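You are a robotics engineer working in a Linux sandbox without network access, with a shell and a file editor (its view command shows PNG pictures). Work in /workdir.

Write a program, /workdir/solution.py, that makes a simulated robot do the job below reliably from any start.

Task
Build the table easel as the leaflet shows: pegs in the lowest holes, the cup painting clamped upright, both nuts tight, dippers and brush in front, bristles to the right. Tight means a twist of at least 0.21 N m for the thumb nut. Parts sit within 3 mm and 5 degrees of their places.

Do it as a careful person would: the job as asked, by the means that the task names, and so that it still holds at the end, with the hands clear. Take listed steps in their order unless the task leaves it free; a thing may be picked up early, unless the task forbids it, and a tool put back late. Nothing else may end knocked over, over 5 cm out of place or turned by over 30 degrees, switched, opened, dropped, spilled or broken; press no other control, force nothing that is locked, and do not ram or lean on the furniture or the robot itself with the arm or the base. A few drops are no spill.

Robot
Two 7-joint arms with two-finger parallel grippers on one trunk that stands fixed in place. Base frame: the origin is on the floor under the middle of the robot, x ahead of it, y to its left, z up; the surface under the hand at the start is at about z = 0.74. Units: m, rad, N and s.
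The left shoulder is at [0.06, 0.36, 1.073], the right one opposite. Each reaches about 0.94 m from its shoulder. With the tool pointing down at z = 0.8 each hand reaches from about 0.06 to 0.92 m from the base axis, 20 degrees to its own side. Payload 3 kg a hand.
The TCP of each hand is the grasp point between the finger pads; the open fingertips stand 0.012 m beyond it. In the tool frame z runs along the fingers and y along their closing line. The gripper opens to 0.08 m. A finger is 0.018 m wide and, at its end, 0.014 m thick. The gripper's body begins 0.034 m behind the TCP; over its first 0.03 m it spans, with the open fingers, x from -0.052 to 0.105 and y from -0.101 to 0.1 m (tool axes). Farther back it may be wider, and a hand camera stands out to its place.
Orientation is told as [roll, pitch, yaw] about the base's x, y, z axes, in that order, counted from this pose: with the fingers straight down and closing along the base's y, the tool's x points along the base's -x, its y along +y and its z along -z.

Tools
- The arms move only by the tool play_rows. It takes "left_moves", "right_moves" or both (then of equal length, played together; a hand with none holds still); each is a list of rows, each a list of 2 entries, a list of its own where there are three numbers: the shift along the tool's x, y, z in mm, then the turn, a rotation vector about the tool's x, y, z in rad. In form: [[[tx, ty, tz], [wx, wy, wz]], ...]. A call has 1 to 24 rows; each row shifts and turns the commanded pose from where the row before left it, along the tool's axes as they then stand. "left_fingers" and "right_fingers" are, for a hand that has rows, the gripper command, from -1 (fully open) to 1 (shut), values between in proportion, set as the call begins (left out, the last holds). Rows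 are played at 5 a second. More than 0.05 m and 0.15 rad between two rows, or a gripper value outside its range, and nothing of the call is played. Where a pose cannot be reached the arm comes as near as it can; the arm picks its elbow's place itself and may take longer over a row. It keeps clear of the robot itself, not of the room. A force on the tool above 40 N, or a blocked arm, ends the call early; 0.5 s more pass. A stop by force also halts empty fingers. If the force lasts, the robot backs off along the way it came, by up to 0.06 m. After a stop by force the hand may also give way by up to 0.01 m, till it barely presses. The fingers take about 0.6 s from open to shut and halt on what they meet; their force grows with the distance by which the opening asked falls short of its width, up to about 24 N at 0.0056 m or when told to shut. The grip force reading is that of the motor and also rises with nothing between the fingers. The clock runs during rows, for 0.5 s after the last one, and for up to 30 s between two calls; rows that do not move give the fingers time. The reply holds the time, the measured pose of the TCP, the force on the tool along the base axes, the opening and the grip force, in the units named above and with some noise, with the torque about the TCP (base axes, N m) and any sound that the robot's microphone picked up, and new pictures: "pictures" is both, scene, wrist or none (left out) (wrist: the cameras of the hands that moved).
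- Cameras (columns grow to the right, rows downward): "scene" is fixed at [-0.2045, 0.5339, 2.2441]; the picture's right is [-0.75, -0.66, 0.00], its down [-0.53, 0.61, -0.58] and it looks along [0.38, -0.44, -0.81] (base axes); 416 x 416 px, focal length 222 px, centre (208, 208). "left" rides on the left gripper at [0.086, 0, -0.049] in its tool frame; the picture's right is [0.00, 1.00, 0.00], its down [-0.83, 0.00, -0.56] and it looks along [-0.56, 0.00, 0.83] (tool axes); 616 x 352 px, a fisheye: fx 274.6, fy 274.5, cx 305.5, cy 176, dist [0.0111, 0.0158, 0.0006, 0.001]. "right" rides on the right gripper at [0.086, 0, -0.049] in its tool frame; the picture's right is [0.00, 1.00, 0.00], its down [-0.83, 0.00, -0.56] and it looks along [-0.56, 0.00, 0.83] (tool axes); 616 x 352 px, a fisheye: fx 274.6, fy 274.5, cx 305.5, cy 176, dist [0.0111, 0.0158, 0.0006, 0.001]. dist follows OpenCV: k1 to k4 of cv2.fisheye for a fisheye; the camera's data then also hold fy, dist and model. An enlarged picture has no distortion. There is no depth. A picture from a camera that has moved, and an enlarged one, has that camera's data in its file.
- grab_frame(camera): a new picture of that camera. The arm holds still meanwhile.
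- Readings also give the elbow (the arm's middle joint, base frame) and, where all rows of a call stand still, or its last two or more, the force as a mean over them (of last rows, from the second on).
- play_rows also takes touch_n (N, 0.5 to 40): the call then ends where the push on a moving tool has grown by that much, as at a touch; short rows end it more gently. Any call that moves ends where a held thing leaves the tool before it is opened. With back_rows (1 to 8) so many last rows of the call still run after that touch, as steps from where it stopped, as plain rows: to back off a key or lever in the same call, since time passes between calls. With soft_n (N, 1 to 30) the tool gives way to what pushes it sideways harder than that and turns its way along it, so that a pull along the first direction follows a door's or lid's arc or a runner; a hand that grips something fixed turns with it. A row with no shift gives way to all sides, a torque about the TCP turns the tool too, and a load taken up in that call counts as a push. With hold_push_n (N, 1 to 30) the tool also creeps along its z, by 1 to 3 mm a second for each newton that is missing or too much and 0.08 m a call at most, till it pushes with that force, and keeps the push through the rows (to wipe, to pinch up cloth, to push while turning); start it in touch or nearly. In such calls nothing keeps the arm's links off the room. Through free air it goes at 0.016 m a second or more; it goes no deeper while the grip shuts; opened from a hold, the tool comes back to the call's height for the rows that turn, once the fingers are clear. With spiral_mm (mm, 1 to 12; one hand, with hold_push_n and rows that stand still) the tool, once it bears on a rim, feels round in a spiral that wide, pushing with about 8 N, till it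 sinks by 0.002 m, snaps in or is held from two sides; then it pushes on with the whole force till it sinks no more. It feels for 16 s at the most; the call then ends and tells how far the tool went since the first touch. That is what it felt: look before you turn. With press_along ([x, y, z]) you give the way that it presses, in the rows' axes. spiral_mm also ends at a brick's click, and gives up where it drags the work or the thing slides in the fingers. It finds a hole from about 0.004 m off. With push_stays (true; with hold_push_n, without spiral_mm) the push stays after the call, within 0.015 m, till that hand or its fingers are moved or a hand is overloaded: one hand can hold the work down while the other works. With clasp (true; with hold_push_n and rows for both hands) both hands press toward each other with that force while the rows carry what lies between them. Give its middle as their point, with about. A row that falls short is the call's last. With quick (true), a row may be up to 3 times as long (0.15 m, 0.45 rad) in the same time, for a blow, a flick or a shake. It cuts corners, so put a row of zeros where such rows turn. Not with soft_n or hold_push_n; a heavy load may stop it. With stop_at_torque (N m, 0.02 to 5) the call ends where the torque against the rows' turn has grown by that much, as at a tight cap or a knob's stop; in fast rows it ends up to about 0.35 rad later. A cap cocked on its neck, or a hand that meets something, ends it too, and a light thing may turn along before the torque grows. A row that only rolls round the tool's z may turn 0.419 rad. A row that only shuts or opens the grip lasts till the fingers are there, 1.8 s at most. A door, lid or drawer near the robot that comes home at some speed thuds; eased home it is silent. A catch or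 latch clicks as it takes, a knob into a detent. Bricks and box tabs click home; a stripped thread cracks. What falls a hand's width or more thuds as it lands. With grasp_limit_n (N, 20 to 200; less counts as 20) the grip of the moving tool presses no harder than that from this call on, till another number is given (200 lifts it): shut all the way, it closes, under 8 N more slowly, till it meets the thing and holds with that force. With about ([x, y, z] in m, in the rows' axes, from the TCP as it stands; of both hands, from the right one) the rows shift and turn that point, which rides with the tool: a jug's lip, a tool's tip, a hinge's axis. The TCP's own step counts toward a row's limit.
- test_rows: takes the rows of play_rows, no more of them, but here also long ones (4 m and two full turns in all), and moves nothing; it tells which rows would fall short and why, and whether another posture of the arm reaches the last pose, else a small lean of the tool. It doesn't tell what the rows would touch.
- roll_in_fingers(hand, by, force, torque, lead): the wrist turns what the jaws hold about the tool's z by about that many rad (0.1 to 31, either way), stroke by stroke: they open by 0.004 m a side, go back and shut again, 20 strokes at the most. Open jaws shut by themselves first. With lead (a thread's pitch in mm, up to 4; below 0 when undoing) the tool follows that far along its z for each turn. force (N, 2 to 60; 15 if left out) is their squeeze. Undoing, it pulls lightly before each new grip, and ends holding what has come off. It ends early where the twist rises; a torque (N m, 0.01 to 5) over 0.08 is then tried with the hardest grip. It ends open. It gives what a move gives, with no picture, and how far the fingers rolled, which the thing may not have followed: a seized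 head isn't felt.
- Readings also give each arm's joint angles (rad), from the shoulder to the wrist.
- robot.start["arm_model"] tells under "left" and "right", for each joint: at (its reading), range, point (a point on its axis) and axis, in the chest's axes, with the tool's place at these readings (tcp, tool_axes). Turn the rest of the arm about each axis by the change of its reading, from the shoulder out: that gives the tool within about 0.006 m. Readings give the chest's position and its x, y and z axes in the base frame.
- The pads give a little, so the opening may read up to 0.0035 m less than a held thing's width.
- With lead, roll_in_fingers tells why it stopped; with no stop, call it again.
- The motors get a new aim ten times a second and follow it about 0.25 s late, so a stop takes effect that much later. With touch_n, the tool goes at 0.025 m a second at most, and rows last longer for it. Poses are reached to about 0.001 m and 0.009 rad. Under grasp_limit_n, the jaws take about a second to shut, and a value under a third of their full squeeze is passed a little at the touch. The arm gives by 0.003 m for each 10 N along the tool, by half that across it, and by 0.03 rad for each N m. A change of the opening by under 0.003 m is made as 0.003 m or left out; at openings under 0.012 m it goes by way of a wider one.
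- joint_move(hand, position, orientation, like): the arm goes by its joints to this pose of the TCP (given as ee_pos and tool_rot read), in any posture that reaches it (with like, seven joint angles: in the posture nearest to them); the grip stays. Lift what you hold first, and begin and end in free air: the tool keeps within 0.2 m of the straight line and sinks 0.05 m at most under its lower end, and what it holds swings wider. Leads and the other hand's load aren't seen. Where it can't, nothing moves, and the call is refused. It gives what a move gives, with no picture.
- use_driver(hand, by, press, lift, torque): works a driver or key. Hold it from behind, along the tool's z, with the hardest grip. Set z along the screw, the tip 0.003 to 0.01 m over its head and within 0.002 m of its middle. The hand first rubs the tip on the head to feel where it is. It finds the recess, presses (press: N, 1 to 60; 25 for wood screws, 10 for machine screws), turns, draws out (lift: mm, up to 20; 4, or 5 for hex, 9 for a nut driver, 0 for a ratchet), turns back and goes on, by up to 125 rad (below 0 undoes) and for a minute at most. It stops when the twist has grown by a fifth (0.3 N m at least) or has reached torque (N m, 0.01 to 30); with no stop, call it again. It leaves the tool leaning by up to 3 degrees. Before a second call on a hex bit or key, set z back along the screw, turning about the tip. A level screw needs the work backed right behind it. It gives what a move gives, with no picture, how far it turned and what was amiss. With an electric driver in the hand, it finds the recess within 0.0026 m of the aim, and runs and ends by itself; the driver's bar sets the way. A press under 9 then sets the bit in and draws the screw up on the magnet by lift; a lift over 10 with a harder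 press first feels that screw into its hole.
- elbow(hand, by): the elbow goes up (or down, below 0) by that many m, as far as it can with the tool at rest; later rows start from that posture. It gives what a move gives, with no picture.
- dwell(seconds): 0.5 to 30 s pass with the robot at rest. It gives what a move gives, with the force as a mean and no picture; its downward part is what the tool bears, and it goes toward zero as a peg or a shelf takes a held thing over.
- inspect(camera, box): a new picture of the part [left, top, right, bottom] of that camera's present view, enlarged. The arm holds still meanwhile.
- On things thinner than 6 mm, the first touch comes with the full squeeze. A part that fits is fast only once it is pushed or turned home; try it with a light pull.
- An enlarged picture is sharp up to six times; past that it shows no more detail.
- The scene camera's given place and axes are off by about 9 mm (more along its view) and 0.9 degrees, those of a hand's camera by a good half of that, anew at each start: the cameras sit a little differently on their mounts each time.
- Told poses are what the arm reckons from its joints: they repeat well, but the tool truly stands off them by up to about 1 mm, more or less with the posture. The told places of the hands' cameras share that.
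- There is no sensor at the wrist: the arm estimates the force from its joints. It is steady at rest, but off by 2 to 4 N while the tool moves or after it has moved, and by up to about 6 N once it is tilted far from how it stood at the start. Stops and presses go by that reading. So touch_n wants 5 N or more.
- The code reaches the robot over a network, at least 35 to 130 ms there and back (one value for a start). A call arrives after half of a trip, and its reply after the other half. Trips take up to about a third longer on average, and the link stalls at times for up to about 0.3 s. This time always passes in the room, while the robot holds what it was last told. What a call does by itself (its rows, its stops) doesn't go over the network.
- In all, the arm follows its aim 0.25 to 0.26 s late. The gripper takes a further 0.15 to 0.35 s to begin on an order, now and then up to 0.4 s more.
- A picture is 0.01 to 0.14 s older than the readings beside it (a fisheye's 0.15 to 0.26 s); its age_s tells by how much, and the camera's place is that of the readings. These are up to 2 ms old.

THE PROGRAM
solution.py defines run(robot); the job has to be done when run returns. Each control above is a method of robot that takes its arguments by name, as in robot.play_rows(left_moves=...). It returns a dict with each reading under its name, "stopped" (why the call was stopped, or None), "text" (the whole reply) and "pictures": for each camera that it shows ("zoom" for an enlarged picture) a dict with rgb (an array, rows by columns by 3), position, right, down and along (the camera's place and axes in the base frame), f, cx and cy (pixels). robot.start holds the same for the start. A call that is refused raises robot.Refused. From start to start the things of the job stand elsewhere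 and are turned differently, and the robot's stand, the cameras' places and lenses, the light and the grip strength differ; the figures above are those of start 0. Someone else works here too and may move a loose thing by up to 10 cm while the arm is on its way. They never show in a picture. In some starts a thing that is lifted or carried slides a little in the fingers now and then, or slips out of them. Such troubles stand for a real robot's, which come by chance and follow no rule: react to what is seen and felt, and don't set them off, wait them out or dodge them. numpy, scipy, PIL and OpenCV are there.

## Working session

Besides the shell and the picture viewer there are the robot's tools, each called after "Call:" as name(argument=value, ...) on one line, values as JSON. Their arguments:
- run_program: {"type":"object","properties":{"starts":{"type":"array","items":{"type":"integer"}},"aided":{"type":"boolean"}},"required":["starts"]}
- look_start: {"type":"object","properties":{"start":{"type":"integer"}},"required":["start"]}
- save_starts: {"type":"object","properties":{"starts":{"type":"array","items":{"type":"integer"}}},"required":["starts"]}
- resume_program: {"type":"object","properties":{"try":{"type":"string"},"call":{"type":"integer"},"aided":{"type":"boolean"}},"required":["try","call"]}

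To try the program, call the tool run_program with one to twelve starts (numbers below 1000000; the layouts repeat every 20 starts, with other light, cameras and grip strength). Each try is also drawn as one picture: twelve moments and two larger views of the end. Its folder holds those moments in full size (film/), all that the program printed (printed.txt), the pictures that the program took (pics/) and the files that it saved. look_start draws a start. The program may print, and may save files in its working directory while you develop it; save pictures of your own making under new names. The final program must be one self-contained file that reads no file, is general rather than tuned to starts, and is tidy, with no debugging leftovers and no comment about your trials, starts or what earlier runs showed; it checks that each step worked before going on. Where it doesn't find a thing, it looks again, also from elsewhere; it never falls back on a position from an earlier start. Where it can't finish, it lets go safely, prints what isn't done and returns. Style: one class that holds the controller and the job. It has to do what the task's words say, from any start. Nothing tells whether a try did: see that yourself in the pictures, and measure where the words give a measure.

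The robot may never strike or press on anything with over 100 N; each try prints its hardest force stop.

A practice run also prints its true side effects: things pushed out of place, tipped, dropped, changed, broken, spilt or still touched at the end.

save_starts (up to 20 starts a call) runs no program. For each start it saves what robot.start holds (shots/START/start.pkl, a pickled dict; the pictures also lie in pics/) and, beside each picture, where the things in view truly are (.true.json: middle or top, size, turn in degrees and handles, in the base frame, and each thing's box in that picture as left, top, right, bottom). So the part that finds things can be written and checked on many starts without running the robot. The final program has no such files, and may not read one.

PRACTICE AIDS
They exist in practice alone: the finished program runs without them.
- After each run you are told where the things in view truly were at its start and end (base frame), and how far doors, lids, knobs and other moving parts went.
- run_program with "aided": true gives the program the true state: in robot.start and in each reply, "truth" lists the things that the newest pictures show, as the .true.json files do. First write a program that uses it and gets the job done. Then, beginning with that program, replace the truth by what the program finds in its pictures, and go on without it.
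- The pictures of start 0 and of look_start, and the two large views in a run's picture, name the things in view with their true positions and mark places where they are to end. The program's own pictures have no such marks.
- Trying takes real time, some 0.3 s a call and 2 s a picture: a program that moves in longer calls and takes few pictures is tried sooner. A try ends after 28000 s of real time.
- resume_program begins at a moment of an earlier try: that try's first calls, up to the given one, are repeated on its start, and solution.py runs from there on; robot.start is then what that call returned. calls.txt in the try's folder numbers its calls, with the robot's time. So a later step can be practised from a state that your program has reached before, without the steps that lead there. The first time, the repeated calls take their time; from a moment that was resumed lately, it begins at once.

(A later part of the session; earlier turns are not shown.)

```bash
cd /workdir; cat src/50_builder.py
```

```text
# ---------------------------------------------------------------- the job

MAT_HEIGHT, TABLE_HEIGHT = 752.0, 740.0
HOVER = 55.0
NUT_TORQUE = 0.29
TRIES = 6
PECKS = [(0, 0), (1.3, 0), (-1.3, 0), (0, 1.3), (0, -1.3)]
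CAMERA_DOUBT, MODEL_DOUBT = spread(0.8, 0.2), spread(0.1, 0.05)
STILL = [[0, 0, 0], [0, 0, 0]]


def settled(pose):
    """The pose of a part, put right down on the mat or the table if it nearly lies so."""
    for height in (MAT_HEIGHT, TABLE_HEIGHT):
        if abs(pose[2, 3] - height) < 3 and angle(pose[:3, 2], Z) < 2.5:
            return levelled(pose, height)
    return pose


class EaselBuilder:
    """Finds the kit with the hand cameras and builds the easel in the leaflet's order.
    Whatever goes wrong in a step is raised as RuntimeError, and the step is tried afresh."""

    def __init__(self, robot):
        self.robot = robot
        self.readings = dict(robot.start)
        self.arms = {hand: self.describe_arm(hand) for hand in HANDS}
        self.parts = {item.name: Record(**vars(item), pose=None, base=None, stage='loose', plan=None, rolled=0.0)
                      for item in LEAFLET}
        self.tray = None

    def describe_arm(self, hand):
        model, picture = self.readings['arm_model'][hand], self.readings['pictures'][hand]
        sense = -np.sign(np.dot(model['axis'][6], model['tool_axes'][2]))
        points = 1000 * np.add(model['point'], self.readings['chest position'])
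        shoulder = points[1]
        return Record(points=points, axes=unit(np.array(model['axis'])), joints=np.array(model['at']), sense=sense,
                      first=self.told(hand), shoulder=shoulder, middle=sense * np.degrees(np.mean(model['range'][6])),
                      lens=inverse(self.told(hand)) @ self.told_camera(picture), picture=picture,
                      park=frame(shoulder * (1, 1.12, 1) + (350, 0, 50)) @ DOWN,
                      aim=self.told(hand), lens_error=np.eye(4), tilt=np.eye(3), held=None)

    # ------------------------------------------------------------ readings and plain moves

    def call(self, control, **arguments):
        try:
            reply = getattr(self.robot, control)(**arguments)
        except self.robot.Refused as refusal:
            raise RuntimeError(f'{control} was refused: {refusal}') from refusal
        self.readings.update(reply)
        for hand, arm in self.arms.items():
            if arm.held:
                self.check_grip(hand)
        return reply

    def told(self, hand):
        turn = Rotation.from_euler('xyz', self.readings[f'{hand}_tool_rot']).as_matrix()
        return frame(1000 * np.array(self.readings[f'{hand}_ee_pos']), turn) @ DOWN

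    @staticmethod
    def told_camera(picture):
        axes = Rotation.from_matrix(np.c_[picture['right'], picture['down'], picture['along']])
        return frame(1000 * np.array(picture['position']), axes.as_matrix())

    def tool(self, hand):
        told = self.told(hand)
        return frame(told[:3, 3], self.arms[hand].tilt @ told[:3, :3])

    def opening(self, hand):
        return 1000 * self.readings[f'{hand}_width']

    def force(self, hand):
        return np.array(self.readings[f'{hand}_contact_force'])

    def play(self, hand, legs, **options):
        """Moves through legs of (pose, longest step); tells why it was stopped, or None."""
        arm = self.arms[hand]
        legs = [(frame(pose[:3, 3], arm.tilt.T @ pose[:3, :3]), stride) for pose, stride in legs]
        rows = rows_through(arm.aim, legs)
        for first in range(0, len(rows), 24):
            stopped = self.call('play_rows', **{f'{hand}_moves': rows[first:first + 24]}, **options)['stopped']
            if stopped:
                arm.aim = self.told(hand)
                return stopped
        arm.aim = legs[-1][0]
        return None

    def move(self, hand, poses, stride=45.0, **options):
        """A move on which nothing should be met."""
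        self.arrive(hand, poses[-1], self.play(hand, [(pose, stride) for pose in (*poses, poses[-1])], **options))

    def slide(self, hand, legs, **options):
        """Like play, but by legs of (shift from where the tool truly stands, longest step)."""
        arm = self.arms[hand]
        start = frame(arm.aim[:3, 3], arm.tilt @ arm.aim[:3, :3])
        return self.play(hand, [(moved(start, by), stride) for by, stride in legs], **options)

    def arrive(self, hand, goal, stopped):
        short = np.linalg.norm((self.tool(hand) - goal)[:3, 3])
        if stopped or short > 1.5:
            self.arms[hand].aim = self.told(hand)
        if stopped or short > 6:
            raise RuntimeError(f'the {hand} hand did not get there ({stopped or "it fell short"})')

    @staticmethod
    def fingers(hand, opening):
        return {f'{hand}_fingers': float(np.clip(1 - 2 * opening / OPEN, -1, 1))}

    def set_fingers(self, hand, opening):
        self.call('play_rows', **{f'{hand}_moves': [STILL]}, **self.fingers(hand, opening))

    # ------------------------------------------------------------ where things are

    def base_pose(self, base):
        return np.eye(4) if base is None else self.tool(base) if base in HANDS else self.place(base)

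    def place(self, name):
        return self.base_pose(self.parts[name].base) @ self.parts[name].pose

    def set_place(self, name, pose, base):
        """base: the hand or the part that it moves with, or None."""
        self.parts[name].base, self.parts[name].pose = base, inverse(self.base_pose(base)) @ pose

    def bodies(self, without=()):
        """Pose and blocks of the tray and of every part whose place is known."""
        known = [(self.place(name), part.kind.model.blocks) for name, part in self.parts.items()
                 if part.pose is not None and name not in without]
        return known + ([] if self.tray is None else [(self.tray, TRAY.blocks)])

    def hand_bodies(self, hand):
        tool = self.tool(hand)
        return [(tool, HAND_BLOCKS), (tool, finger_blocks(self.opening(hand))), (tool @ CAMERA_MOUNT, 1.3 * CAMERA_BLOCKS)]

    def obstacles(self, without=()):
        room = (shift(900, -300, MAT_HEIGHT) if self.tray is None else self.tray, ROOM_BLOCKS)
        return np.vstack([solids(*body)[0] for body in [room, *self.bodies(without)]])

    def arm_room(self, hand, tool=None, margin=20):
        """The room that an arm takes with its tool at a pose; if none is given, once it has made way."""
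        arm = self.arms[hand]
        tools = (tool if tool is not None else self.tool(hand) if arm.held else arm.park)[None]
        return np.vstack([arm_solids(arm, tools, margin)[0], solids(tools, finger_blocks(self.opening(hand)), margin / 2)[0]])

    def surroundings(self, hand, names):
        """What a hand has to keep clear of while it works on these parts."""
        return np.vstack([self.obstacles(names), self.arm_room(OTHER[hand])])

    # ------------------------------------------------------------ finding a way

    def free_room(self, hand, tools, fixed):
        """The least gap of the arm, its fingers and its load at each of the tool poses."""
        arm = self.arms[hand]
        moving = [arm_solids(arm, tools), solids(tools, finger_blocks(self.opening(hand) if arm.held else OPEN))]
        if arm.held:
            part = self.parts[arm.held]
            moving.append(solids(tools @ part.pose, part.kind.model.blocks))
        return clearance(np.hstack(moving), fixed)

    def ways(self, hand, goal):
        """Poses to pass, and chains of their numbers from the tool (0) to the goal (1), the shortest first.
        A chain's first and last legs are straight, the others go by the joints."""
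        arm, poses, chains = self.arms[hand], [self.tool(hand), goal], [(0, 0, 1, 1)]
        for height in range(820, 1400, 50):
            first = len(poses)
            poses += [moved(pose, max(height - pose[2, 3], 0) * Z + pull * unit((arm.shoulder - pose[:3, 3]) * (1, 1, 0)))
                      for pose in (poses[0], goal) for pull in (0, 70, 160)]
            poses.append(moved(arm.park, (height - arm.park[2, 3]) * Z))
            for up, down in itertools.product((0, first, first + 1, first + 2), (1, first + 3, first + 4, first + 5)):
                chains += [(0, up, down, 1), (0, up, first + 6, down, 1)]
        poses = np.array(poses)
        return poses, sorted(set(chains), key=lambda chain: 25 * len(set(chain)) + np.linalg.norm(
            np.diff(poses[list(chain), :3, 3], axis=0), axis=1).sum())

    def route(self, hand, goal):
        """The poses and joint angles of the shortest free chain to the goal, or None."""
        arm, other = self.arms[hand], OTHER[hand]
        fixed = np.vstack([self.obstacles([arm.held]), self.arm_room(other, self.tool(other))])
        poses, chains = self.ways(hand, goal)
        joints, room = joints_for(arm, poses), self.free_room(hand, poses, fixed)
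        most_strain = max(1.05, strain(arm, poses[:2]).max() + 0.05)
        usable = (strain(arm, poses) < most_strain) & ((room > 10) | (np.arange(len(poses)) < 2))

        @functools.cache
        def spare(start, end, straight):
            """The least room on a leg; near the ends of the way it need be no more than there."""
            if straight:
                tools = glide(poses[start], poses[end], 12)
            else:
                tools = forward(arm, glide(joints[start], joints[end], 0.03))[0]
                if tools[:, 2, 3].min() < min(poses[[start, end], 2, 3]) - 30:
                    return 0.0
            if strain(arm, tools).max() > most_strain:
                return 0.0
            from_ends = np.linalg.norm(tools[:, None, :3, 3] - poses[:2, :3, 3], axis=2)
            gaps = self.free_room(hand, tools, fixed)
            return np.where(gaps < (room[:2] - 1 + from_ends / 8).min(1), gaps, np.maximum(gaps, 25)).min()

        for wanted, chain in itertools.product((25, 10), chains):
            if usable[list(chain)].all() and all(spare(*leg, k in (0, len(chain) - 2)) >= wanted
                                                 for k, leg in enumerate(zip(chain, chain[1:])) if leg[0] != leg[1]):
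                return poses[list(chain)], joints[list(chain)]
        return None

    def follow(self, hand, poses, joints):
        arm = self.arms[hand]
        if not np.allclose(poses[0], poses[1]):
            self.move(hand, [poses[1]], 30)
        for pose, angles in zip(poses[2:-1], joints[2:-1]):
            turn = Rotation.from_matrix(arm.tilt.T @ (pose @ DOWN)[:3, :3]).as_euler('xyz')
            reply = self.call('joint_move', hand=hand, position=list(pose[:3, 3] / 1000), orientation=list(turn),
                              like=list(angles))
            arm.aim = self.told(hand)
            self.arrive(hand, pose, reply['stopped'])
        if not np.allclose(poses[-2], poses[-1]):
            self.move(hand, [poses[-1]], 30)

    def travel(self, hand, goal):
        """Goes to a pose through free air; the other hand makes way if it has to."""
        other = OTHER[hand]
        near = self.free_room(hand, goal[None], self.arm_room(other, self.tool(other)))[0] < 10
        way = None if near and not self.arms[other].held else self.route(hand, goal)
        if way is None and not self.arms[other].held and not self.parked(other):
            aside = self.route(other, self.arms[other].park)
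            if aside:
                self.follow(other, *aside)
            way = self.route(hand, goal)
        if way is None:
            raise RuntimeError(f'no free way for the {hand} hand')
        self.follow(hand, *way)
        if not self.arms[hand].held and self.opening(hand) < OPEN - 4:
            self.set_fingers(hand, OPEN)

    def parked(self, hand):
        return np.linalg.norm((self.tool(hand) - self.arms[hand].park)[:3, 3]) < 20

    # ------------------------------------------------------------ looking

    def view_of(self, hand, picture):
        arm, tool = self.arms[hand], self.tool(hand)
        mount = inverse(self.told(hand)) @ self.told_camera(picture)
        image = cv2.GaussianBlur(np.sqrt(np.asarray(picture['rgb'], np.float32) / 255), (0, 0), 0.7)
        return Record(by=hand, image=image, camera=tool @ mount @ arm.lens_error, f=picture['f'], dist=picture.get('dist'),
                      centre=np.array([picture['cx'], picture['cy']]) - 0.5, grain=0.015,
                      hand=(tool, finger_blocks(self.opening(hand)) + [[-2], [2]]),
                      other=self.hand_bodies(OTHER[hand]))

    def snap(self, hand, points=None):
        """A picture; given points, one that is enlarged round them."""
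        if points is not None:
            whole = self.view_of(hand, self.arms[hand].picture)
            lens = self.tool(hand) @ self.arms[hand].lens @ self.arms[hand].lens_error
            pixels, size = project(whole, carry(inverse(lens), points)), np.array(whole.image.shape[1::-1])
            low, high = np.clip([pixels.min(0), pixels.max(0)], 0, size)
            half = np.minimum(np.maximum((high - low) / 2 + 8, 50), size / 2)
            if half.max() < 220:
                middle = np.clip((low + high) / 2, half, size - half)
                reply = self.call('inspect', camera=hand, box=[int(edge) for edge in (*(middle - half), *(middle + half))])
                return coarser(self.view_of(hand, reply['pictures']['zoom']), points.mean(0))
        return self.view_of(hand, self.call('grab_frame', camera=hand)['pictures'][hand])

    def sees(self, hand, points):
        arm = self.arms[hand]
        whole = self.view_of(hand, arm.picture)
        return in_picture(whole, project(whole, carry(inverse(self.tool(hand) @ arm.lens), points))).all()

    def viewpoints(self, hand, points, distances, elevations, without=(), room=20):
        """Reachable, free tool poses whose camera is aimed at the points, and the share of them that each sees."""
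        arm, middle = self.arms[hand], points.mean(0)
        tools = np.array([frame(middle) @ spin(Z, yaw) @ spin(Y, elevation) @ frame(turn=np.c_[Y, Z, X])
                          @ shift(z=-distance) @ inverse(arm.lens)
                          for yaw, elevation, distance in itertools.product(range(0, 360, 15), elevations, distances)])
        tools = tools[strain(arm, tools) < 0.8]
        tools = tools[self.free_room(hand, tools, self.surroundings(hand, [arm.held])) >= room]
        screens = self.bodies(without)
        if self.arms[OTHER[hand]].held:
            screens += self.hand_bodies(OTHER[hand])
        eyes = np.repeat((tools @ arm.lens)[:, :3, 3], len(points), 0)
        targets = np.tile(points, (len(tools), 1))
        blocked = np.any([hidden(carry(inverse(pose), targets), carry(inverse(pose), eyes), blocks)
                          for pose, blocks in screens], 0)
        return tools, 1 - blocked.reshape(len(tools), len(points)).mean(1)

    def look(self, points, distances, elevations, without=(), margin=0.0, doubt=9 * np.eye(3), unlike=()):
        """Takes a free hand to where its camera sees the points well, and so that least of the doubt about them is left."""
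        middle, choices = points.mean(0), []
        for hand in (hand for hand in HANDS if not self.arms[hand].held):
            arm = self.arms[hand]
            tools, seen = self.viewpoints(hand, points, distances, elevations, without)
            eyes = (tools @ arm.lens)[:, :3, 3]
            cost = (10 * (1 - seen) + 4 * np.log(np.trace(left_after(doubt, eyes, middle), axis1=1, axis2=2))
                    + strain(arm, tools) + np.abs(twist(arm, tools) - twist(arm, self.tool(hand)[None])) / 120
                    + np.linalg.norm((tools - self.tool(hand))[:, :3, 3], axis=1) / 400)
            for view in unlike:
                cost += 8 * (unit(middle - eyes) @ unit(middle - view.camera[:3, 3]) > 0.95)
            choices += zip(cost, itertools.repeat(hand), tools)
        for _, hand, tool in sorted(choices, key=lambda choice: choice[0])[:16:3]:
            with contextlib.suppress(RuntimeError):
                self.travel(hand, tool)
                return self.snap(hand, around(points, margin))
        raise RuntimeError('there is no place to look from')

    def extent(self, name, margin=0.0):
        return carry(self.place(name), corners(self.parts[name].kind.model.bounds + [[-margin], [margin]]))

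    def observe(self, names, doubt, view):
        """Corrects the places of parts from a view, which is allowed a small error of its own.
        doubt: their joint covariance. Gives the parts that were seen and the doubt that is left."""
        places, seen = [self.place(name) for name in names], set()
        information = np.linalg.inv(block_diag(doubt, CAMERA_DOUBT))
        evidence = np.zeros(len(information))
        for i, (name, place) in enumerate(zip(names, places)):
            own = slice(6 * i, 6 * i + 6)
            found = fit(self.parts[name].kind.model, place, [view], doubt[own, own] + spread(1.2, 0.4),
                        view.other + self.bodies([name]))
            if found.score < 0.55:
                continue
            seen.add(name)
            camera = inverse(place) @ view.camera
            size = np.linalg.norm(found.points.std(0))
            depth = np.r_[(0.003 + 0.25 / size) * (camera[:3, 3] - found.points.mean(0)), 0, 0, 0]
            blur = np.linalg.inv(9 * np.eye(6) + found.information @ (np.outer(depth, depth) + MODEL_DOUBT))
            link = np.zeros((6, len(information)))
            link[:, own], link[:, -6:] = np.eye(6), adjoint(camera)
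            information += link.T @ blur @ found.information @ link
            evidence += link.T @ blur @ found.evidence
        doubt = np.linalg.inv(information)
        for name, place, change in zip(names, places, (doubt @ evidence).reshape(-1, 6)):
            self.set_place(name, place @ nudge(change), self.parts[name].base)
        return seen, doubt[:-6, :-6]

    def detect(self, model, rests, yaws, view, centre, reach, doubt, cover=()):
        """The best fit of a model anywhere within reach of centre."""
        guesses = [guess for rest in rests for guess in search(model, rest, yaws, view, centre, reach)]
        return sorted((fit(model, guess, [view], doubt, cover) for guess in guesses), key=lambda found: -found.score)

    # ------------------------------------------------------------ getting to know the place

    def calibrate(self, hand):
        """Finds how the camera sits on the hand, and the hand's tilt, from views of the foot."""
        arm, sights = self.arms[hand], []
        tools, _ = self.viewpoints(hand, self.extent('foot'), (290,), (35, 50, 65, 80), ['foot'], room=40)
        chosen = [int(np.argmin(np.linalg.norm(tools - self.tool(hand), axis=(1, 2))))]
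        while len(chosen) < 6:
            apart = np.linalg.norm(tools[:, None, :3, :3] - tools[chosen, :3, :3], axis=(2, 3))
            chosen.append(int(np.argmax(apart.min(1))))
        tools = tools[chosen]
        order = np.argsort(twist(arm, tools) * np.sign(arm.middle))
        for tool in tools[order[::-1]]:
            self.travel(hand, tool)
            view = self.snap(hand, self.extent('foot', 15))
            found = fit(FOOT, self.place('foot'), [view], spread(10, 1.5), view.other)
            if found.score > 0.62:
                sights.append((self.told(hand), inverse(view.camera) @ found.pose))
        if len(sights) < 5:
            raise RuntimeError(f'the {hand} camera did not see the foot often enough')
        rough = levelled(self.place('foot'), MAT_HEIGHT)
        usual = np.r_[sizes(6, 0.8), sizes((30, 30, 1.5), (0.05, 0.05, 5)), np.full(3, 0.007)]

        def misfit(errors):
            tilt = Rotation.from_rotvec(errors[12:]).as_matrix()
            return np.hstack([as_six(inverse(rough @ nudge(errors[6:12])) @ frame(told[:3, 3], tilt @ told[:3, :3])
                                     @ arm.lens @ nudge(errors[:6]) @ sight) / sizes(0.3, 0.08)
                              for told, sight in sights] + [errors / usual])

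        solution = least_squares(misfit, np.zeros(15), x_scale=usual, loss='soft_l1', f_scale=2)
        if np.abs(solution.fun[:-15]).max() > 8:
            raise RuntimeError(f'the views of the {hand} camera disagree')
        arm.lens_error, arm.tilt = nudge(solution.x[:6]), Rotation.from_rotvec(solution.x[12:]).as_matrix()
        self.set_place('foot', rough @ nudge(solution.x[6:12]), None)
        return solution

    def find_tray(self, views):
        best = max((found for view in views for found in
                    self.detect(TRAY, [shift(z=MAT_HEIGHT)], range(-15, 16), view, np.array([870.0, -280, 0]),
                                (130, 220), spread(8, 1.5))), key=lambda found: found.score)
        if best.score < 0.55:
            raise RuntimeError('the mat was not found')
        self.set_tray(best.pose)

    def set_tray(self, pose):
        self.tray = levelled(pose, MAT_HEIGHT)
        for name, part in self.parts.items():
            if part.holder is not None:
                self.set_place(name, self.tray @ part.holder, None)

    def find_loose(self, name, view, centre, reach):
        """Searches a view for a part that lies on the mat, on the table or across the mat's edge."""
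        part = self.parts[name]
        yaws = range(0, 360 // len(part.kind.alike), 3) if len(part.kind.alike) < 3 else [0]
        model, finds = part.kind.model, []
        fixed = np.vstack([solids(*body)[0] for body in self.bodies([name])[:-1]])
        doubt = spread((5, 5, 3), (8, 3, 2)) if len(yaws) > 1 else spread((2, 2, 1.5), 1)
        tipped = [shift(z=MAT_HEIGHT - 2) @ spin(Y, tip) for tip in (-20, -10, 10, 20) if len(yaws) > 1]
        for rests in ([shift(z=MAT_HEIGHT)], [shift(z=TABLE_HEIGHT), *tipped]):
            more = self.detect(model, rests, yaws, view, centre, reach, doubt, view.other)
            if len(part.kind.alike) == 1:
                more += [fit(model, found.pose @ spin(Z, 180), [view], doubt, view.other) for found in more[:2]]
            finds += [found for found in more
                      if found.score > 0.5 and clearance(solids(found.pose, model.blocks), fixed)[0] > -9]
            if any(found.score > 0.75 for found in finds):
                break
        if not finds:
            raise RuntimeError(f'the {name} was not found')
        self.set_place(name, settled(max(finds, key=lambda found: found.score).pose), None)

    def seek(self, name):
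        """Looks round the place where a part was last known to be."""
        model = self.parts[name].kind.model
        centre = np.r_[self.place(name)[:2, 3], MAT_HEIGHT]
        radius = 120 + np.abs(model.bounds[:, :2]).max()
        area = centre + corners(box(-radius, radius, -radius, radius, 0, 0))
        view = self.look(area, (380,), (65, 75), self.parts)
        self.find_loose(name, view, centre, 130)
        self.parts[name].stage = 'loose'

    def survey(self):
        first = {hand: self.view_of(hand, self.readings['pictures'][hand]) for hand in HANDS}
        self.find_tray([first['right']])
        self.find_loose('foot', first['left'], carry(self.tray, (-150, 280, 0)), (200, 260))
        for hand in ('right', 'left'):
            self.calibrate(hand)
        small = self.look(carry(self.tray, corners(box(-285, 35, -130, 150, 0, 0))), (380,), (55, 65), self.parts)
        self.find_tray([small])
        view = self.snap(small.by, carry(self.tray, corners(box(-230, -110, -130, 150, 0, 30))))
        for name in ('right nut', 'left nut', 'right dipper', 'left dipper'):
            self.find_loose(name, view, carry(self.tray, (*self.parts[name].loose, 0)), 110)
        view = self.look(carry(self.tray, corners(box(-360, -40, 430, 800, 0, 0))), (380,), (65, 75), self.parts)
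        for name in ('ledge', 'clamp', 'rail'):
            self.find_loose(name, view, carry(self.tray, (*self.parts[name].loose, 0)), 160)
        self.set_tray(fit(TRAY, self.tray, [small, view], spread((2, 2, 0.5), (0.05, 0.05, 0.5))).pose)
#MORE#


def run(robot):
    EaselBuilder(robot).run()
```

```bash
cd /workdir; cat src/60_plan.py
```

```text
    # ------------------------------------------------------------ choosing a grip

    def effort(self, hand, runs, opening, fixed):
        """The cost of each run of tool poses: infinite where it is out of reach or has no room."""
        arm, length = self.arms[hand], runs.shape[1]
        worst = strain(arm, runs.reshape(-1, 4, 4)).reshape(-1, length).max(1)
        cost, reached = np.full(len(runs), np.inf), worst <= 1
        if reached.any():
            tools = runs[reached].reshape(-1, 4, 4)
            room = np.minimum(clearance(arm_solids(arm, tools), fixed, 14),
                              5 * clearance(solids(tools, finger_blocks(opening)), fixed, 3)).reshape(-1, length).min(1)
            cost[reached] = np.where(room > 2, 6 * worst[reached] ** 2 + (14 - room) ** 2 / 12, np.inf)
        return cost + np.abs(twist(arm, runs[:, 0]) + arm.middle) / 200

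    def taking(self, hand, name, grip, fixed):
        """The cost of taking a part with a grip, the tool's pose for it, and the like turn of the part that it holds."""
        sort = self.parts[name].kind
        askew = np.array([shift(z=grip.depth) @ spin(X, lean) @ shift(z=-grip.depth) for lean in sort.leans])
        tools = ((self.place(name) @ sort.alike @ grip.pose)[:, None] @ askew).reshape(-1, 4, 4)
        runs = np.stack([tools, tools @ shift(z=-25), tools @ shift(z=-HOVER), moved(tools, self.way_out(name))], 1)
        cost = self.effort(hand, runs, grip.opening, fixed) + np.tile(np.abs(sort.leans) / 2, len(sort.alike))
        return cost.min(), tools[np.argmin(cost)], sort.alike[np.argmin(cost) // len(askew)]

    def giving(self, hand, name, grip, target, fixed):
        """The cost of setting a part at a target with a grip, and which of its like turns is best for that."""
        alike, goal = self.parts[name].kind.alike, self.seat(target) @ target.short
        tools, away = goal @ alike @ grip.pose, goal[:3, :3] @ (target.entry + 25 * unit(target.entry))
        runs = np.stack([moved(tools, share * away) for share in (0, 0.25, 0.5, 1)], 1)
        cost = self.effort(hand, runs, grip.opening, fixed)
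        return cost.min(), alike[np.argmin(cost)]

    def way_out(self, name):
        """The shift that frees a part from its seat or its holder, or lifts it."""
        part, place = self.parts[name], self.place(name)
        if part.base in self.parts:
            return place[:3, :3] @ (part.short[:3, 3] + part.entry + 10 * unit(part.entry))
        if part.holder is not None and np.linalg.norm((place - self.tray @ part.holder)[:3, 3]) < 8:
            return place[:3, :3] @ part.kind.draw
        return 30 * Z

    def plan(self, name, target, without=()):
        """The best hand and grip to take a part from where it is to a target, or None."""
        fixed = {hand: self.surroundings(hand, [name, *without]) for hand in HANDS}
        best = Record(cost=np.inf)
        for hand, grip in itertools.product(HANDS, sorted(self.parts[name].kind.grips, key=lambda grip: grip.cost)):
            if grip.cost < best.cost:
                cost, tool, like = self.taking(hand, name, grip, fixed[hand])
                if grip.cost + cost < best.cost:
                    more, turn = self.giving(hand, name, grip, target, fixed[hand])
                    if grip.cost + cost + more < best.cost:
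                        best = Record(cost=grip.cost + cost + more, name=name, target=target, hand=hand, grip=grip,
                                      tool=tool, like=like, turn=turn)
        return best if best.cost < np.inf else None

    def seat(self, target):
        """Where a part belongs, from where the parts that are to carry it now are."""
        if len(target.on) < 2:
            return self.base_pose(target.on[0] if target.on else None) @ target.seat
        feet, tops = (np.array([carry(self.place(post), height * Z) for post in target.on]) for height in (0, 215))
        up = unit(tops.mean(0) - feet.mean(0))
        return frames([feet.mean(0)], [unit(np.cross(tops[1] - tops[0], up))], [up])[0] @ target.seat

    @contextlib.contextmanager
    def supposing(self):
        """Places that are set within it are forgotten afterwards."""
        kept = [(part, part.pose, part.base) for part in self.parts.values()]
        yield
        for part, pose, base in kept:
            part.pose, part.base = pose, base

    def rehearse(self, site):
        """The cost of the whole job with the foot at a site."""
        self.parts['foot'].seat, total = site, 0.0
        with self.supposing():
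            for name, part in self.parts.items():
                plan = self.plan(name, part)
                total += plan.cost if plan else 100 if part.loose is None else 40
                self.set_place(name, self.seat(part), None)
        return total

    def room_at(self, name, places):
        """How far a part would be from the holders and the other parts at each of the places on the mat."""
        others = [*self.bodies([name])[:-1], (self.tray, TRAY.blocks[1:])]
        return clearance(solids(np.array(places), self.parts[name].kind.model.blocks),
                         np.vstack([solids(*body)[0] for body in others]), 25)

    def choose_site(self):
        """Chooses the free place on the mat where the arms can build the easel most easily."""
        sites = [self.tray @ shift(-215, y) @ spin(Z, yaw) for y in range(270, 390, 20) for yaw in (0, 15, 30)]
        costs = [self.rehearse(site) + (25 - gap) / 3 if gap > 5 else np.inf
                 for site, gap in zip(sites, self.room_at('foot', sites))]
        if min(costs) == np.inf:
            raise RuntimeError('there is no room to build the easel')
        self.parts['foot'].seat = sites[np.argmin(costs)]

    def free_spots(self, name):
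        """Targets on the mat where a part can be set aside, the nearest first."""
        sort, foot = self.parts[name].kind, self.parts['foot']
        yaws = range(0, 360 // len(sort.alike), 30)
        spots = [self.tray @ shift(x, y) @ spin(Z, yaw) @ sort.rests[0]
                 for x, y, yaw in itertools.product(range(-260, -20, 40), range(-110, 720, 40), yaws)]
        spots = [spot for spot in spots if within(carry(inverse(self.tray) @ spot, corners(sort.model.bounds)),
                                                  TRAY.blocks[0] + [[-10, -10, 0], [10, 10, 300]]).all()]
        with self.supposing():
            if foot.stage != 'done':
                self.set_place('foot', foot.seat, None)
            room = self.room_at(name, spots)
        spots = [spot for spot, gap in zip(spots, np.minimum(room, self.room_at(name, spots))) if gap > 24]
        spots.sort(key=lambda spot: np.linalg.norm((spot - self.place(name))[:3, 3]))
        return [target((), spot, 4 * Z) for spot in spots]

    def detour(self, name):
        """A plan to set the part, or one that is in its way, down elsewhere so that it can be put in its seat from there."""
        part = self.parts[name]
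        in_the_way = [other for other, neighbour in self.parts.items()
                      if other != name and neighbour.stage == 'loose' and self.plan(name, part, [other])]
        for other in [*in_the_way, name]:
            spots = self.free_spots(other)
            for spot in spots[::len(spots) // 60 + 1]:
                with self.supposing():
                    self.set_place(other, spot.seat, None)
                    helps = self.plan(name, part)
                plan = helps and self.plan(other, spot)
                if plan:
                    return plan
        raise RuntimeError(f'no hand can bring the {name} to its seat')
```

```bash
cd /workdir; cat src/62_handle.py src/64_steps.py
```

```text
    # ------------------------------------------------------------ taking and setting down

    def take(self, plan):
        name, hand, grip = plan.name, plan.hand, plan.grip
        part, way_out = self.parts[name], self.way_out(name)
        self.set_place(name, self.place(name) @ plan.like, part.base)
        on_part = inverse(self.place(name)) @ plan.tool
        self.travel(hand, plan.tool @ shift(z=-HOVER))
        resting = spread((2.5, 2.5, 0.7), (1, 1, 1.5), frame(turn=self.place(name)[:3, :3].T))
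        part.stage = 'lost'
        if not self.observe([name], resting, self.snap(hand, self.extent(name, 12)))[0]:
            raise RuntimeError(f'the {name} is not where it was')
        tool = self.place(name) @ on_part
        self.move(hand, [tool @ shift(z=-30)], 15, **self.fingers(hand, grip.opening))
        if self.play(hand, [(tool, 4), (tool, 4)], touch_n=7):
            self.move(hand, [self.tool(hand) @ shift(z=-HOVER)], 15)
            raise RuntimeError(f'the fingers met something beside the {name}')
        self.set_fingers(hand, 0)
        if not -4.5 < self.opening(hand) - grip.width < 5:
            self.set_fingers(hand, grip.opening)
            self.move(hand, [tool @ shift(z=-HOVER)], 15)
            raise RuntimeError(f'the {name} is not between the fingers')
        off = as_six(inverse(self.tool(hand)) @ self.place(name) @ grip.pose)
        self.arms[hand].held, part.plan, part.stage = name, plan, 'held'
        part.base, part.pose = hand, nudge(off * (1, 0, 1, 0, 1, 0)) @ inverse(grip.pose)
        self.move(hand, [moved(tool, way_out)], 4)

    def check_grip(self, hand):
        """Raises if the part that a hand should hold is gone."""
        name = self.arms[hand].held
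        if self.opening(hand) < 0.6 * self.parts[name].plan.grip.width - 1:
            self.let_go(name, self.place(name), None, 'lost')
            self.arms[hand].aim = self.told(hand)
            raise RuntimeError(f'the {name} slipped out of the fingers')

    def let_go(self, name, place, base, stage):
        part = self.parts[name]
        self.arms[part.plan.hand].held, part.stage = None, stage
        self.set_place(name, place, base)

    def gap_doubt(self, names, doubt, points):
        """The doubt (3 x 3) about where points of the first part are, counted from the nearest of the others."""
        places, total = [self.place(name) for name in names], 0
        for point in points:
            link = np.zeros((3, len(names), 6))
            others = sorted(range(1, len(names)), key=lambda i: np.linalg.norm(places[i][:3, 3] - point))
            for i, sign in zip([0, *others], (1, -1)):
                link[:, i] = sign * adjoint(moved(places[i], -point))[:3]
            total = total + link.reshape(3, -1) @ doubt @ link.reshape(3, -1).T
        return total / len(points)

    def sight(self, plan, goal):
        """Looks at a held part and at what is to carry it in the same pictures, till it is sure how they lie."""
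        name, on = plan.name, plan.target.on
        part, names = self.parts[name], [name, *on]
        doubt = block_diag(spread((2, 0.7, 2), (0.2, 2, 0.4), inverse(part.pose)),
                           *(spread((1.5, 1.5, 0.5), (0.1, 0.1, 0.5) if other == 'foot' else (0.6, 0.6, 0.15)) for other in on))
        joints, way = carry(self.place(name), part.kind.joints), unit(goal[:3, :3] @ part.entry)
        points, views, seen = np.vstack([joints, carry(goal, part.kind.joints)]), [], set()
        if self.sees(plan.hand, points):
            seen, doubt = self.observe(names, doubt, self.snap(plan.hand, around(points, 30)))
        for _ in range(4):
            gap = self.gap_doubt(names, doubt, joints)
            if len(seen) == len(names) and np.trace(gap) - 0.8 * way @ gap @ way < (0.5 + 0.15 * len(views)) ** 2:
                return
            views.append(self.look(points, (170, 240, 320, 400), (15, 30, 45, 60), names, 45, gap, views))
            more, doubt = self.observe(names, doubt, views[-1])
            seen |= more
        if len(seen) < len(names):
            raise RuntimeError(f'the {min(set(names) - seen)} is not where it should be')

    def goal(self, plan, height=0.0):
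        """Where a held part is to be when it is so far before the place where it is let go."""
        return self.seat(plan.target) @ plan.target.short @ frame(height * unit(plan.target.entry)) @ plan.turn

    def way_to(self, plan, height):
        return carry(self.goal(plan, height) - self.place(plan.name), self.parts[plan.name].kind.joints.mean(0))

    def height(self, plan):
        way = self.way_to(plan, 0)
        return way @ (way - self.way_to(plan, 1))

    def line_up(self, plan):
        """Brings a held part to just before what is to carry it."""
        part, hand, length = self.parts[plan.name], plan.hand, np.linalg.norm(plan.target.entry)
        self.travel(hand, self.goal(plan, length + 25) @ inverse(part.pose))
        self.move(hand, [self.goal(plan, length + 10) @ inverse(part.pose)], 5)
        if plan.target.on:
            self.sight(plan, self.goal(plan, length))
        self.move(hand, [self.goal(plan, length + 8) @ inverse(part.pose)], 3)

    def enter(self, plan):
        """Feels the way in; where the part meets a rim, it tries again a little to the side. Tells whether it got in."""
        name, hand, target = plan.name, plan.hand, plan.target
        length, held = np.linalg.norm(target.entry), self.parts[name].pose
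        inside = max(length - 5, 0) if target.press else 0
        across = self.goal(plan)[:3, :3] @ np.array([np.roll(unit(target.entry), k) for k in (1, 2)]).T
        for aside in PECKS:
            self.set_place(name, moved(self.tool(hand) @ held, across @ aside), hand)
            self.slide(hand, [(self.way_to(plan, length + 4), 2)] * 2)
            if not self.slide(hand, [(self.way_to(plan, inside), 1)], touch_n=6) or self.height(plan) < target.slack:
                return True
        self.parts[name].pose = held
        return False

    def put(self, plan):
        name, hand, target = plan.name, plan.hand, plan.target
        length, way_to = np.linalg.norm(target.entry), functools.partial(self.way_to, plan)
        self.line_up(plan)
        free = self.force(hand)
        if self.enter(plan) and target.press:
            near = min(self.height(plan), 3)
            self.slide(hand, [(way_to(near), 4.5), (way_to(-2 - 0.5 * target.press), 1)], touch_n=target.press)
        left = self.height(plan)
        if left > target.slack:
            self.slide(hand, [(way_to(length + 10), 4)])
            raise RuntimeError(f'the {name} stopped {left:.0f} mm short')
        self.ease(hand, unit(way_to(1) - way_to(0)), free)
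        clear = way_to(length + 25)
        self.let_go(name, self.place(name) @ inverse(plan.turn), 'foot' if target.on else None,
                    'set' if target is self.parts[name] else 'loose')
        self.set_fingers(hand, plan.grip.opening)
        self.slide(hand, [(clear, 10)])
        self.arms[hand].aim = self.told(hand)

    def ease(self, hand, back, free):
        """Backs off till the force on the tool is about what it was in free air."""
        for _ in range(3):
            push = (self.force(hand) - free) @ back
            if push < 4:
                return
            self.slide(hand, [(0.3 * push * back, 2)] * 2)

    def push(self, name, spot, pitches):
        """Pushes a part along the x axis of spot with the tips of the shut fingers, till they are at that spot."""
        tools = np.array([spot @ spin(Z, yaw) @ spin(Y, -pitch) @ DOWN @ shift(7.5, 0, -10.5)
                          for yaw in (0, 10, -10) for pitch in pitches])
        runs = np.stack([moved(tools, -back * spot[:3, 0]) for back in (0, 20)], 1)
        costs = {hand: self.effort(hand, runs, 0, self.surroundings(hand, [name])) + np.arange(len(tools)) / 3
                 + np.linalg.norm((self.tool(hand) - spot)[:3, 3]) / 60 for hand in HANDS}
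        hand = min(HANDS, key=lambda hand: costs[hand].min())
        if costs[hand].min() == np.inf:
            raise RuntimeError(f'there is no room to push the {name}')
        end, before = runs[np.argmin(costs[hand])]
        self.travel(hand, before @ shift(z=-45))
        self.set_fingers(hand, 0)
        self.move(hand, [before], 10)
        self.slide(hand, [((end - self.tool(hand))[:3, 3], 1.5)] * 2, touch_n=12)
        self.move(hand, [before, before @ shift(z=-45)], 10)

    def review(self, name, doubt):
        """Looks at a part that has been let go, and at what carries it."""
        part, names, views = self.parts[name], [name, *self.parts[name].on], []
        edges = part.kind.model.edges
        points = carry(self.place(name), edges[::len(edges) // 30, 0])
        doubt = block_diag(doubt, *[spread(1, (0.4, 0.8, 0.2))] * len(part.on))
        for _ in range(3):
            views.append(self.look(points, (260, 340), (15, 30, 45), [name], 35, self.gap_doubt(names, doubt, points), views))
            if name in self.observe(names, doubt, views[-1])[0]:
                return
        part.stage = 'lost'
        raise RuntimeError(f'the {name} is not where it was put')

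    # ------------------------------------------------------------ the steps of the leaflet

    def straighten_painting(self):
        """The painting leans forward in its groove; under the clamp it stays as it is pushed."""
        for further in np.arange(4) * 1.2:
            self.review('painting', spread((1, 1, 0.7), (0.3, 2.5, 0.3)))
            lean = np.degrees(as_six(inverse(self.place('foot')) @ self.place('painting'))[4])
            if lean > -2:
                return
            upright = self.place('painting') @ spin(Y, -1.2 - lean)
            self.push('painting', upright @ shift(further - 2, 0, 95), (42, 46, 38, 50))
            self.set_place('painting', upright, 'foot')
        raise RuntimeError('the painting does not stay upright')

    def tighten(self, name):
        """Runs a nut down its stud. The hand sinks and strays a little as it rolls, so it is set right between the calls."""
        part = self.parts[name]
        grip = part.kind.grips[0]
        choices = {hand: self.giving(hand, name, grip, part, self.surroundings(hand, [name])) for hand in HANDS}
        hand = min(HANDS, key=lambda hand: choices[hand][0])
        self.travel(hand, self.seat(part) @ part.short @ choices[hand][1] @ grip.pose @ shift(z=-35))
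        if not self.observe([name], spread((1.5, 1.5, 0.3), 0.5), self.snap(hand, self.extent(name, 12)))[0]:
            self.review(name, spread((2, 2, 3), 1))
        axis = self.place(name)[:3, 3] * (1, 1, 0) + self.seat(part)[2, 3] * Z
        while True:
            over = axis + (25 - min(part.rolled / (2 * np.pi), 6)) * Z
            self.move(hand, [frame(over) @ spin(Z, heading(self.tool(hand))) @ DOWN], 5, **self.fingers(hand, grip.opening))
            reply = self.call('roll_in_fingers', hand=hand, by=17, force=15, lead=1,
                              torque=NUT_TORQUE if part.rolled < 50 else 0.85 * NUT_TORQUE)
            part.rolled, self.arms[hand].aim = part.rolled + reply['fingers rolled'], self.told(hand)
            if reply['stopped'] or part.rolled > 70:
                break
        self.move(hand, [moved(self.tool(hand), 35 * Z)], 10)
        if 'torque asked' not in (reply['stopped'] or ''):
            raise RuntimeError(f'the {name} does not get tight')

    def finish(self, name):
        """Does what is left to do once a part has been let go at its seat, and checks that it sits there."""
        part = self.parts[name]
        if part.kind.model is PEG:
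            self.push(name, self.seat(part) @ shift(PEG.bounds[0, 0] + 0.5), (35, 30, 40))
        if part.kind.model is NUT:
            self.tighten(name)
        if part.on:
            self.set_place(name, self.seat(part), 'foot')
        if part.kind.model is CLAMP:
            self.straighten_painting()
        self.review(name, spread(2, (1, 2, 1)) if part.on else spread((2, 2, 0.5), (0.1, 0.1, 1)))
        off = np.linalg.norm(carry(self.place(name) - self.seat(part), part.kind.joints.mean(0)))
        if part.on and off > 3:
            raise RuntimeError(f'the {name} sits {off:.0f} mm off')
        part.stage = 'done'

    def install(self, name):
        """Takes a part on from whatever stage it has reached."""
        part = self.parts[name]
        while part.stage != 'done':
            held = [self.parts[arm.held] for arm in self.arms.values() if arm.held]
            lost = [other for other in self.parts if self.parts[other].stage == 'lost']
            if held:
                self.put(held[0].plan)
            elif lost:
                self.seek(lost[0])
            elif part.stage == 'loose':
                self.take(self.plan(name, part) or self.detour(name))
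            else:
                self.finish(name)

    def persist(self, step, *arguments):
        for tries_left in reversed(range(TRIES)):
            try:
                return step(*arguments)
            except RuntimeError as trouble:
                if not tries_left:
                    raise
                print(f'Trying again: {trouble}.')

    def withdraw(self):
        """Sets down what is still held and takes the hands away from the work."""
        for hand, arm in self.arms.items():
            self.travel(hand, arm.park)

    def run(self):
        try:
            self.persist(self.survey)
            self.choose_site()
            for name in self.parts:
                self.persist(self.install, name)
            self.persist(self.straighten_painting)
            print('The easel is built.')
        except RuntimeError as trouble:
            undone = [name for name, part in self.parts.items() if part.stage != 'done']
            print(f'Giving up: {trouble}. Not done: {", ".join(undone) or "the painting upright"}.')
        with contextlib.suppress(RuntimeError):
            self.persist(self.withdraw)
```

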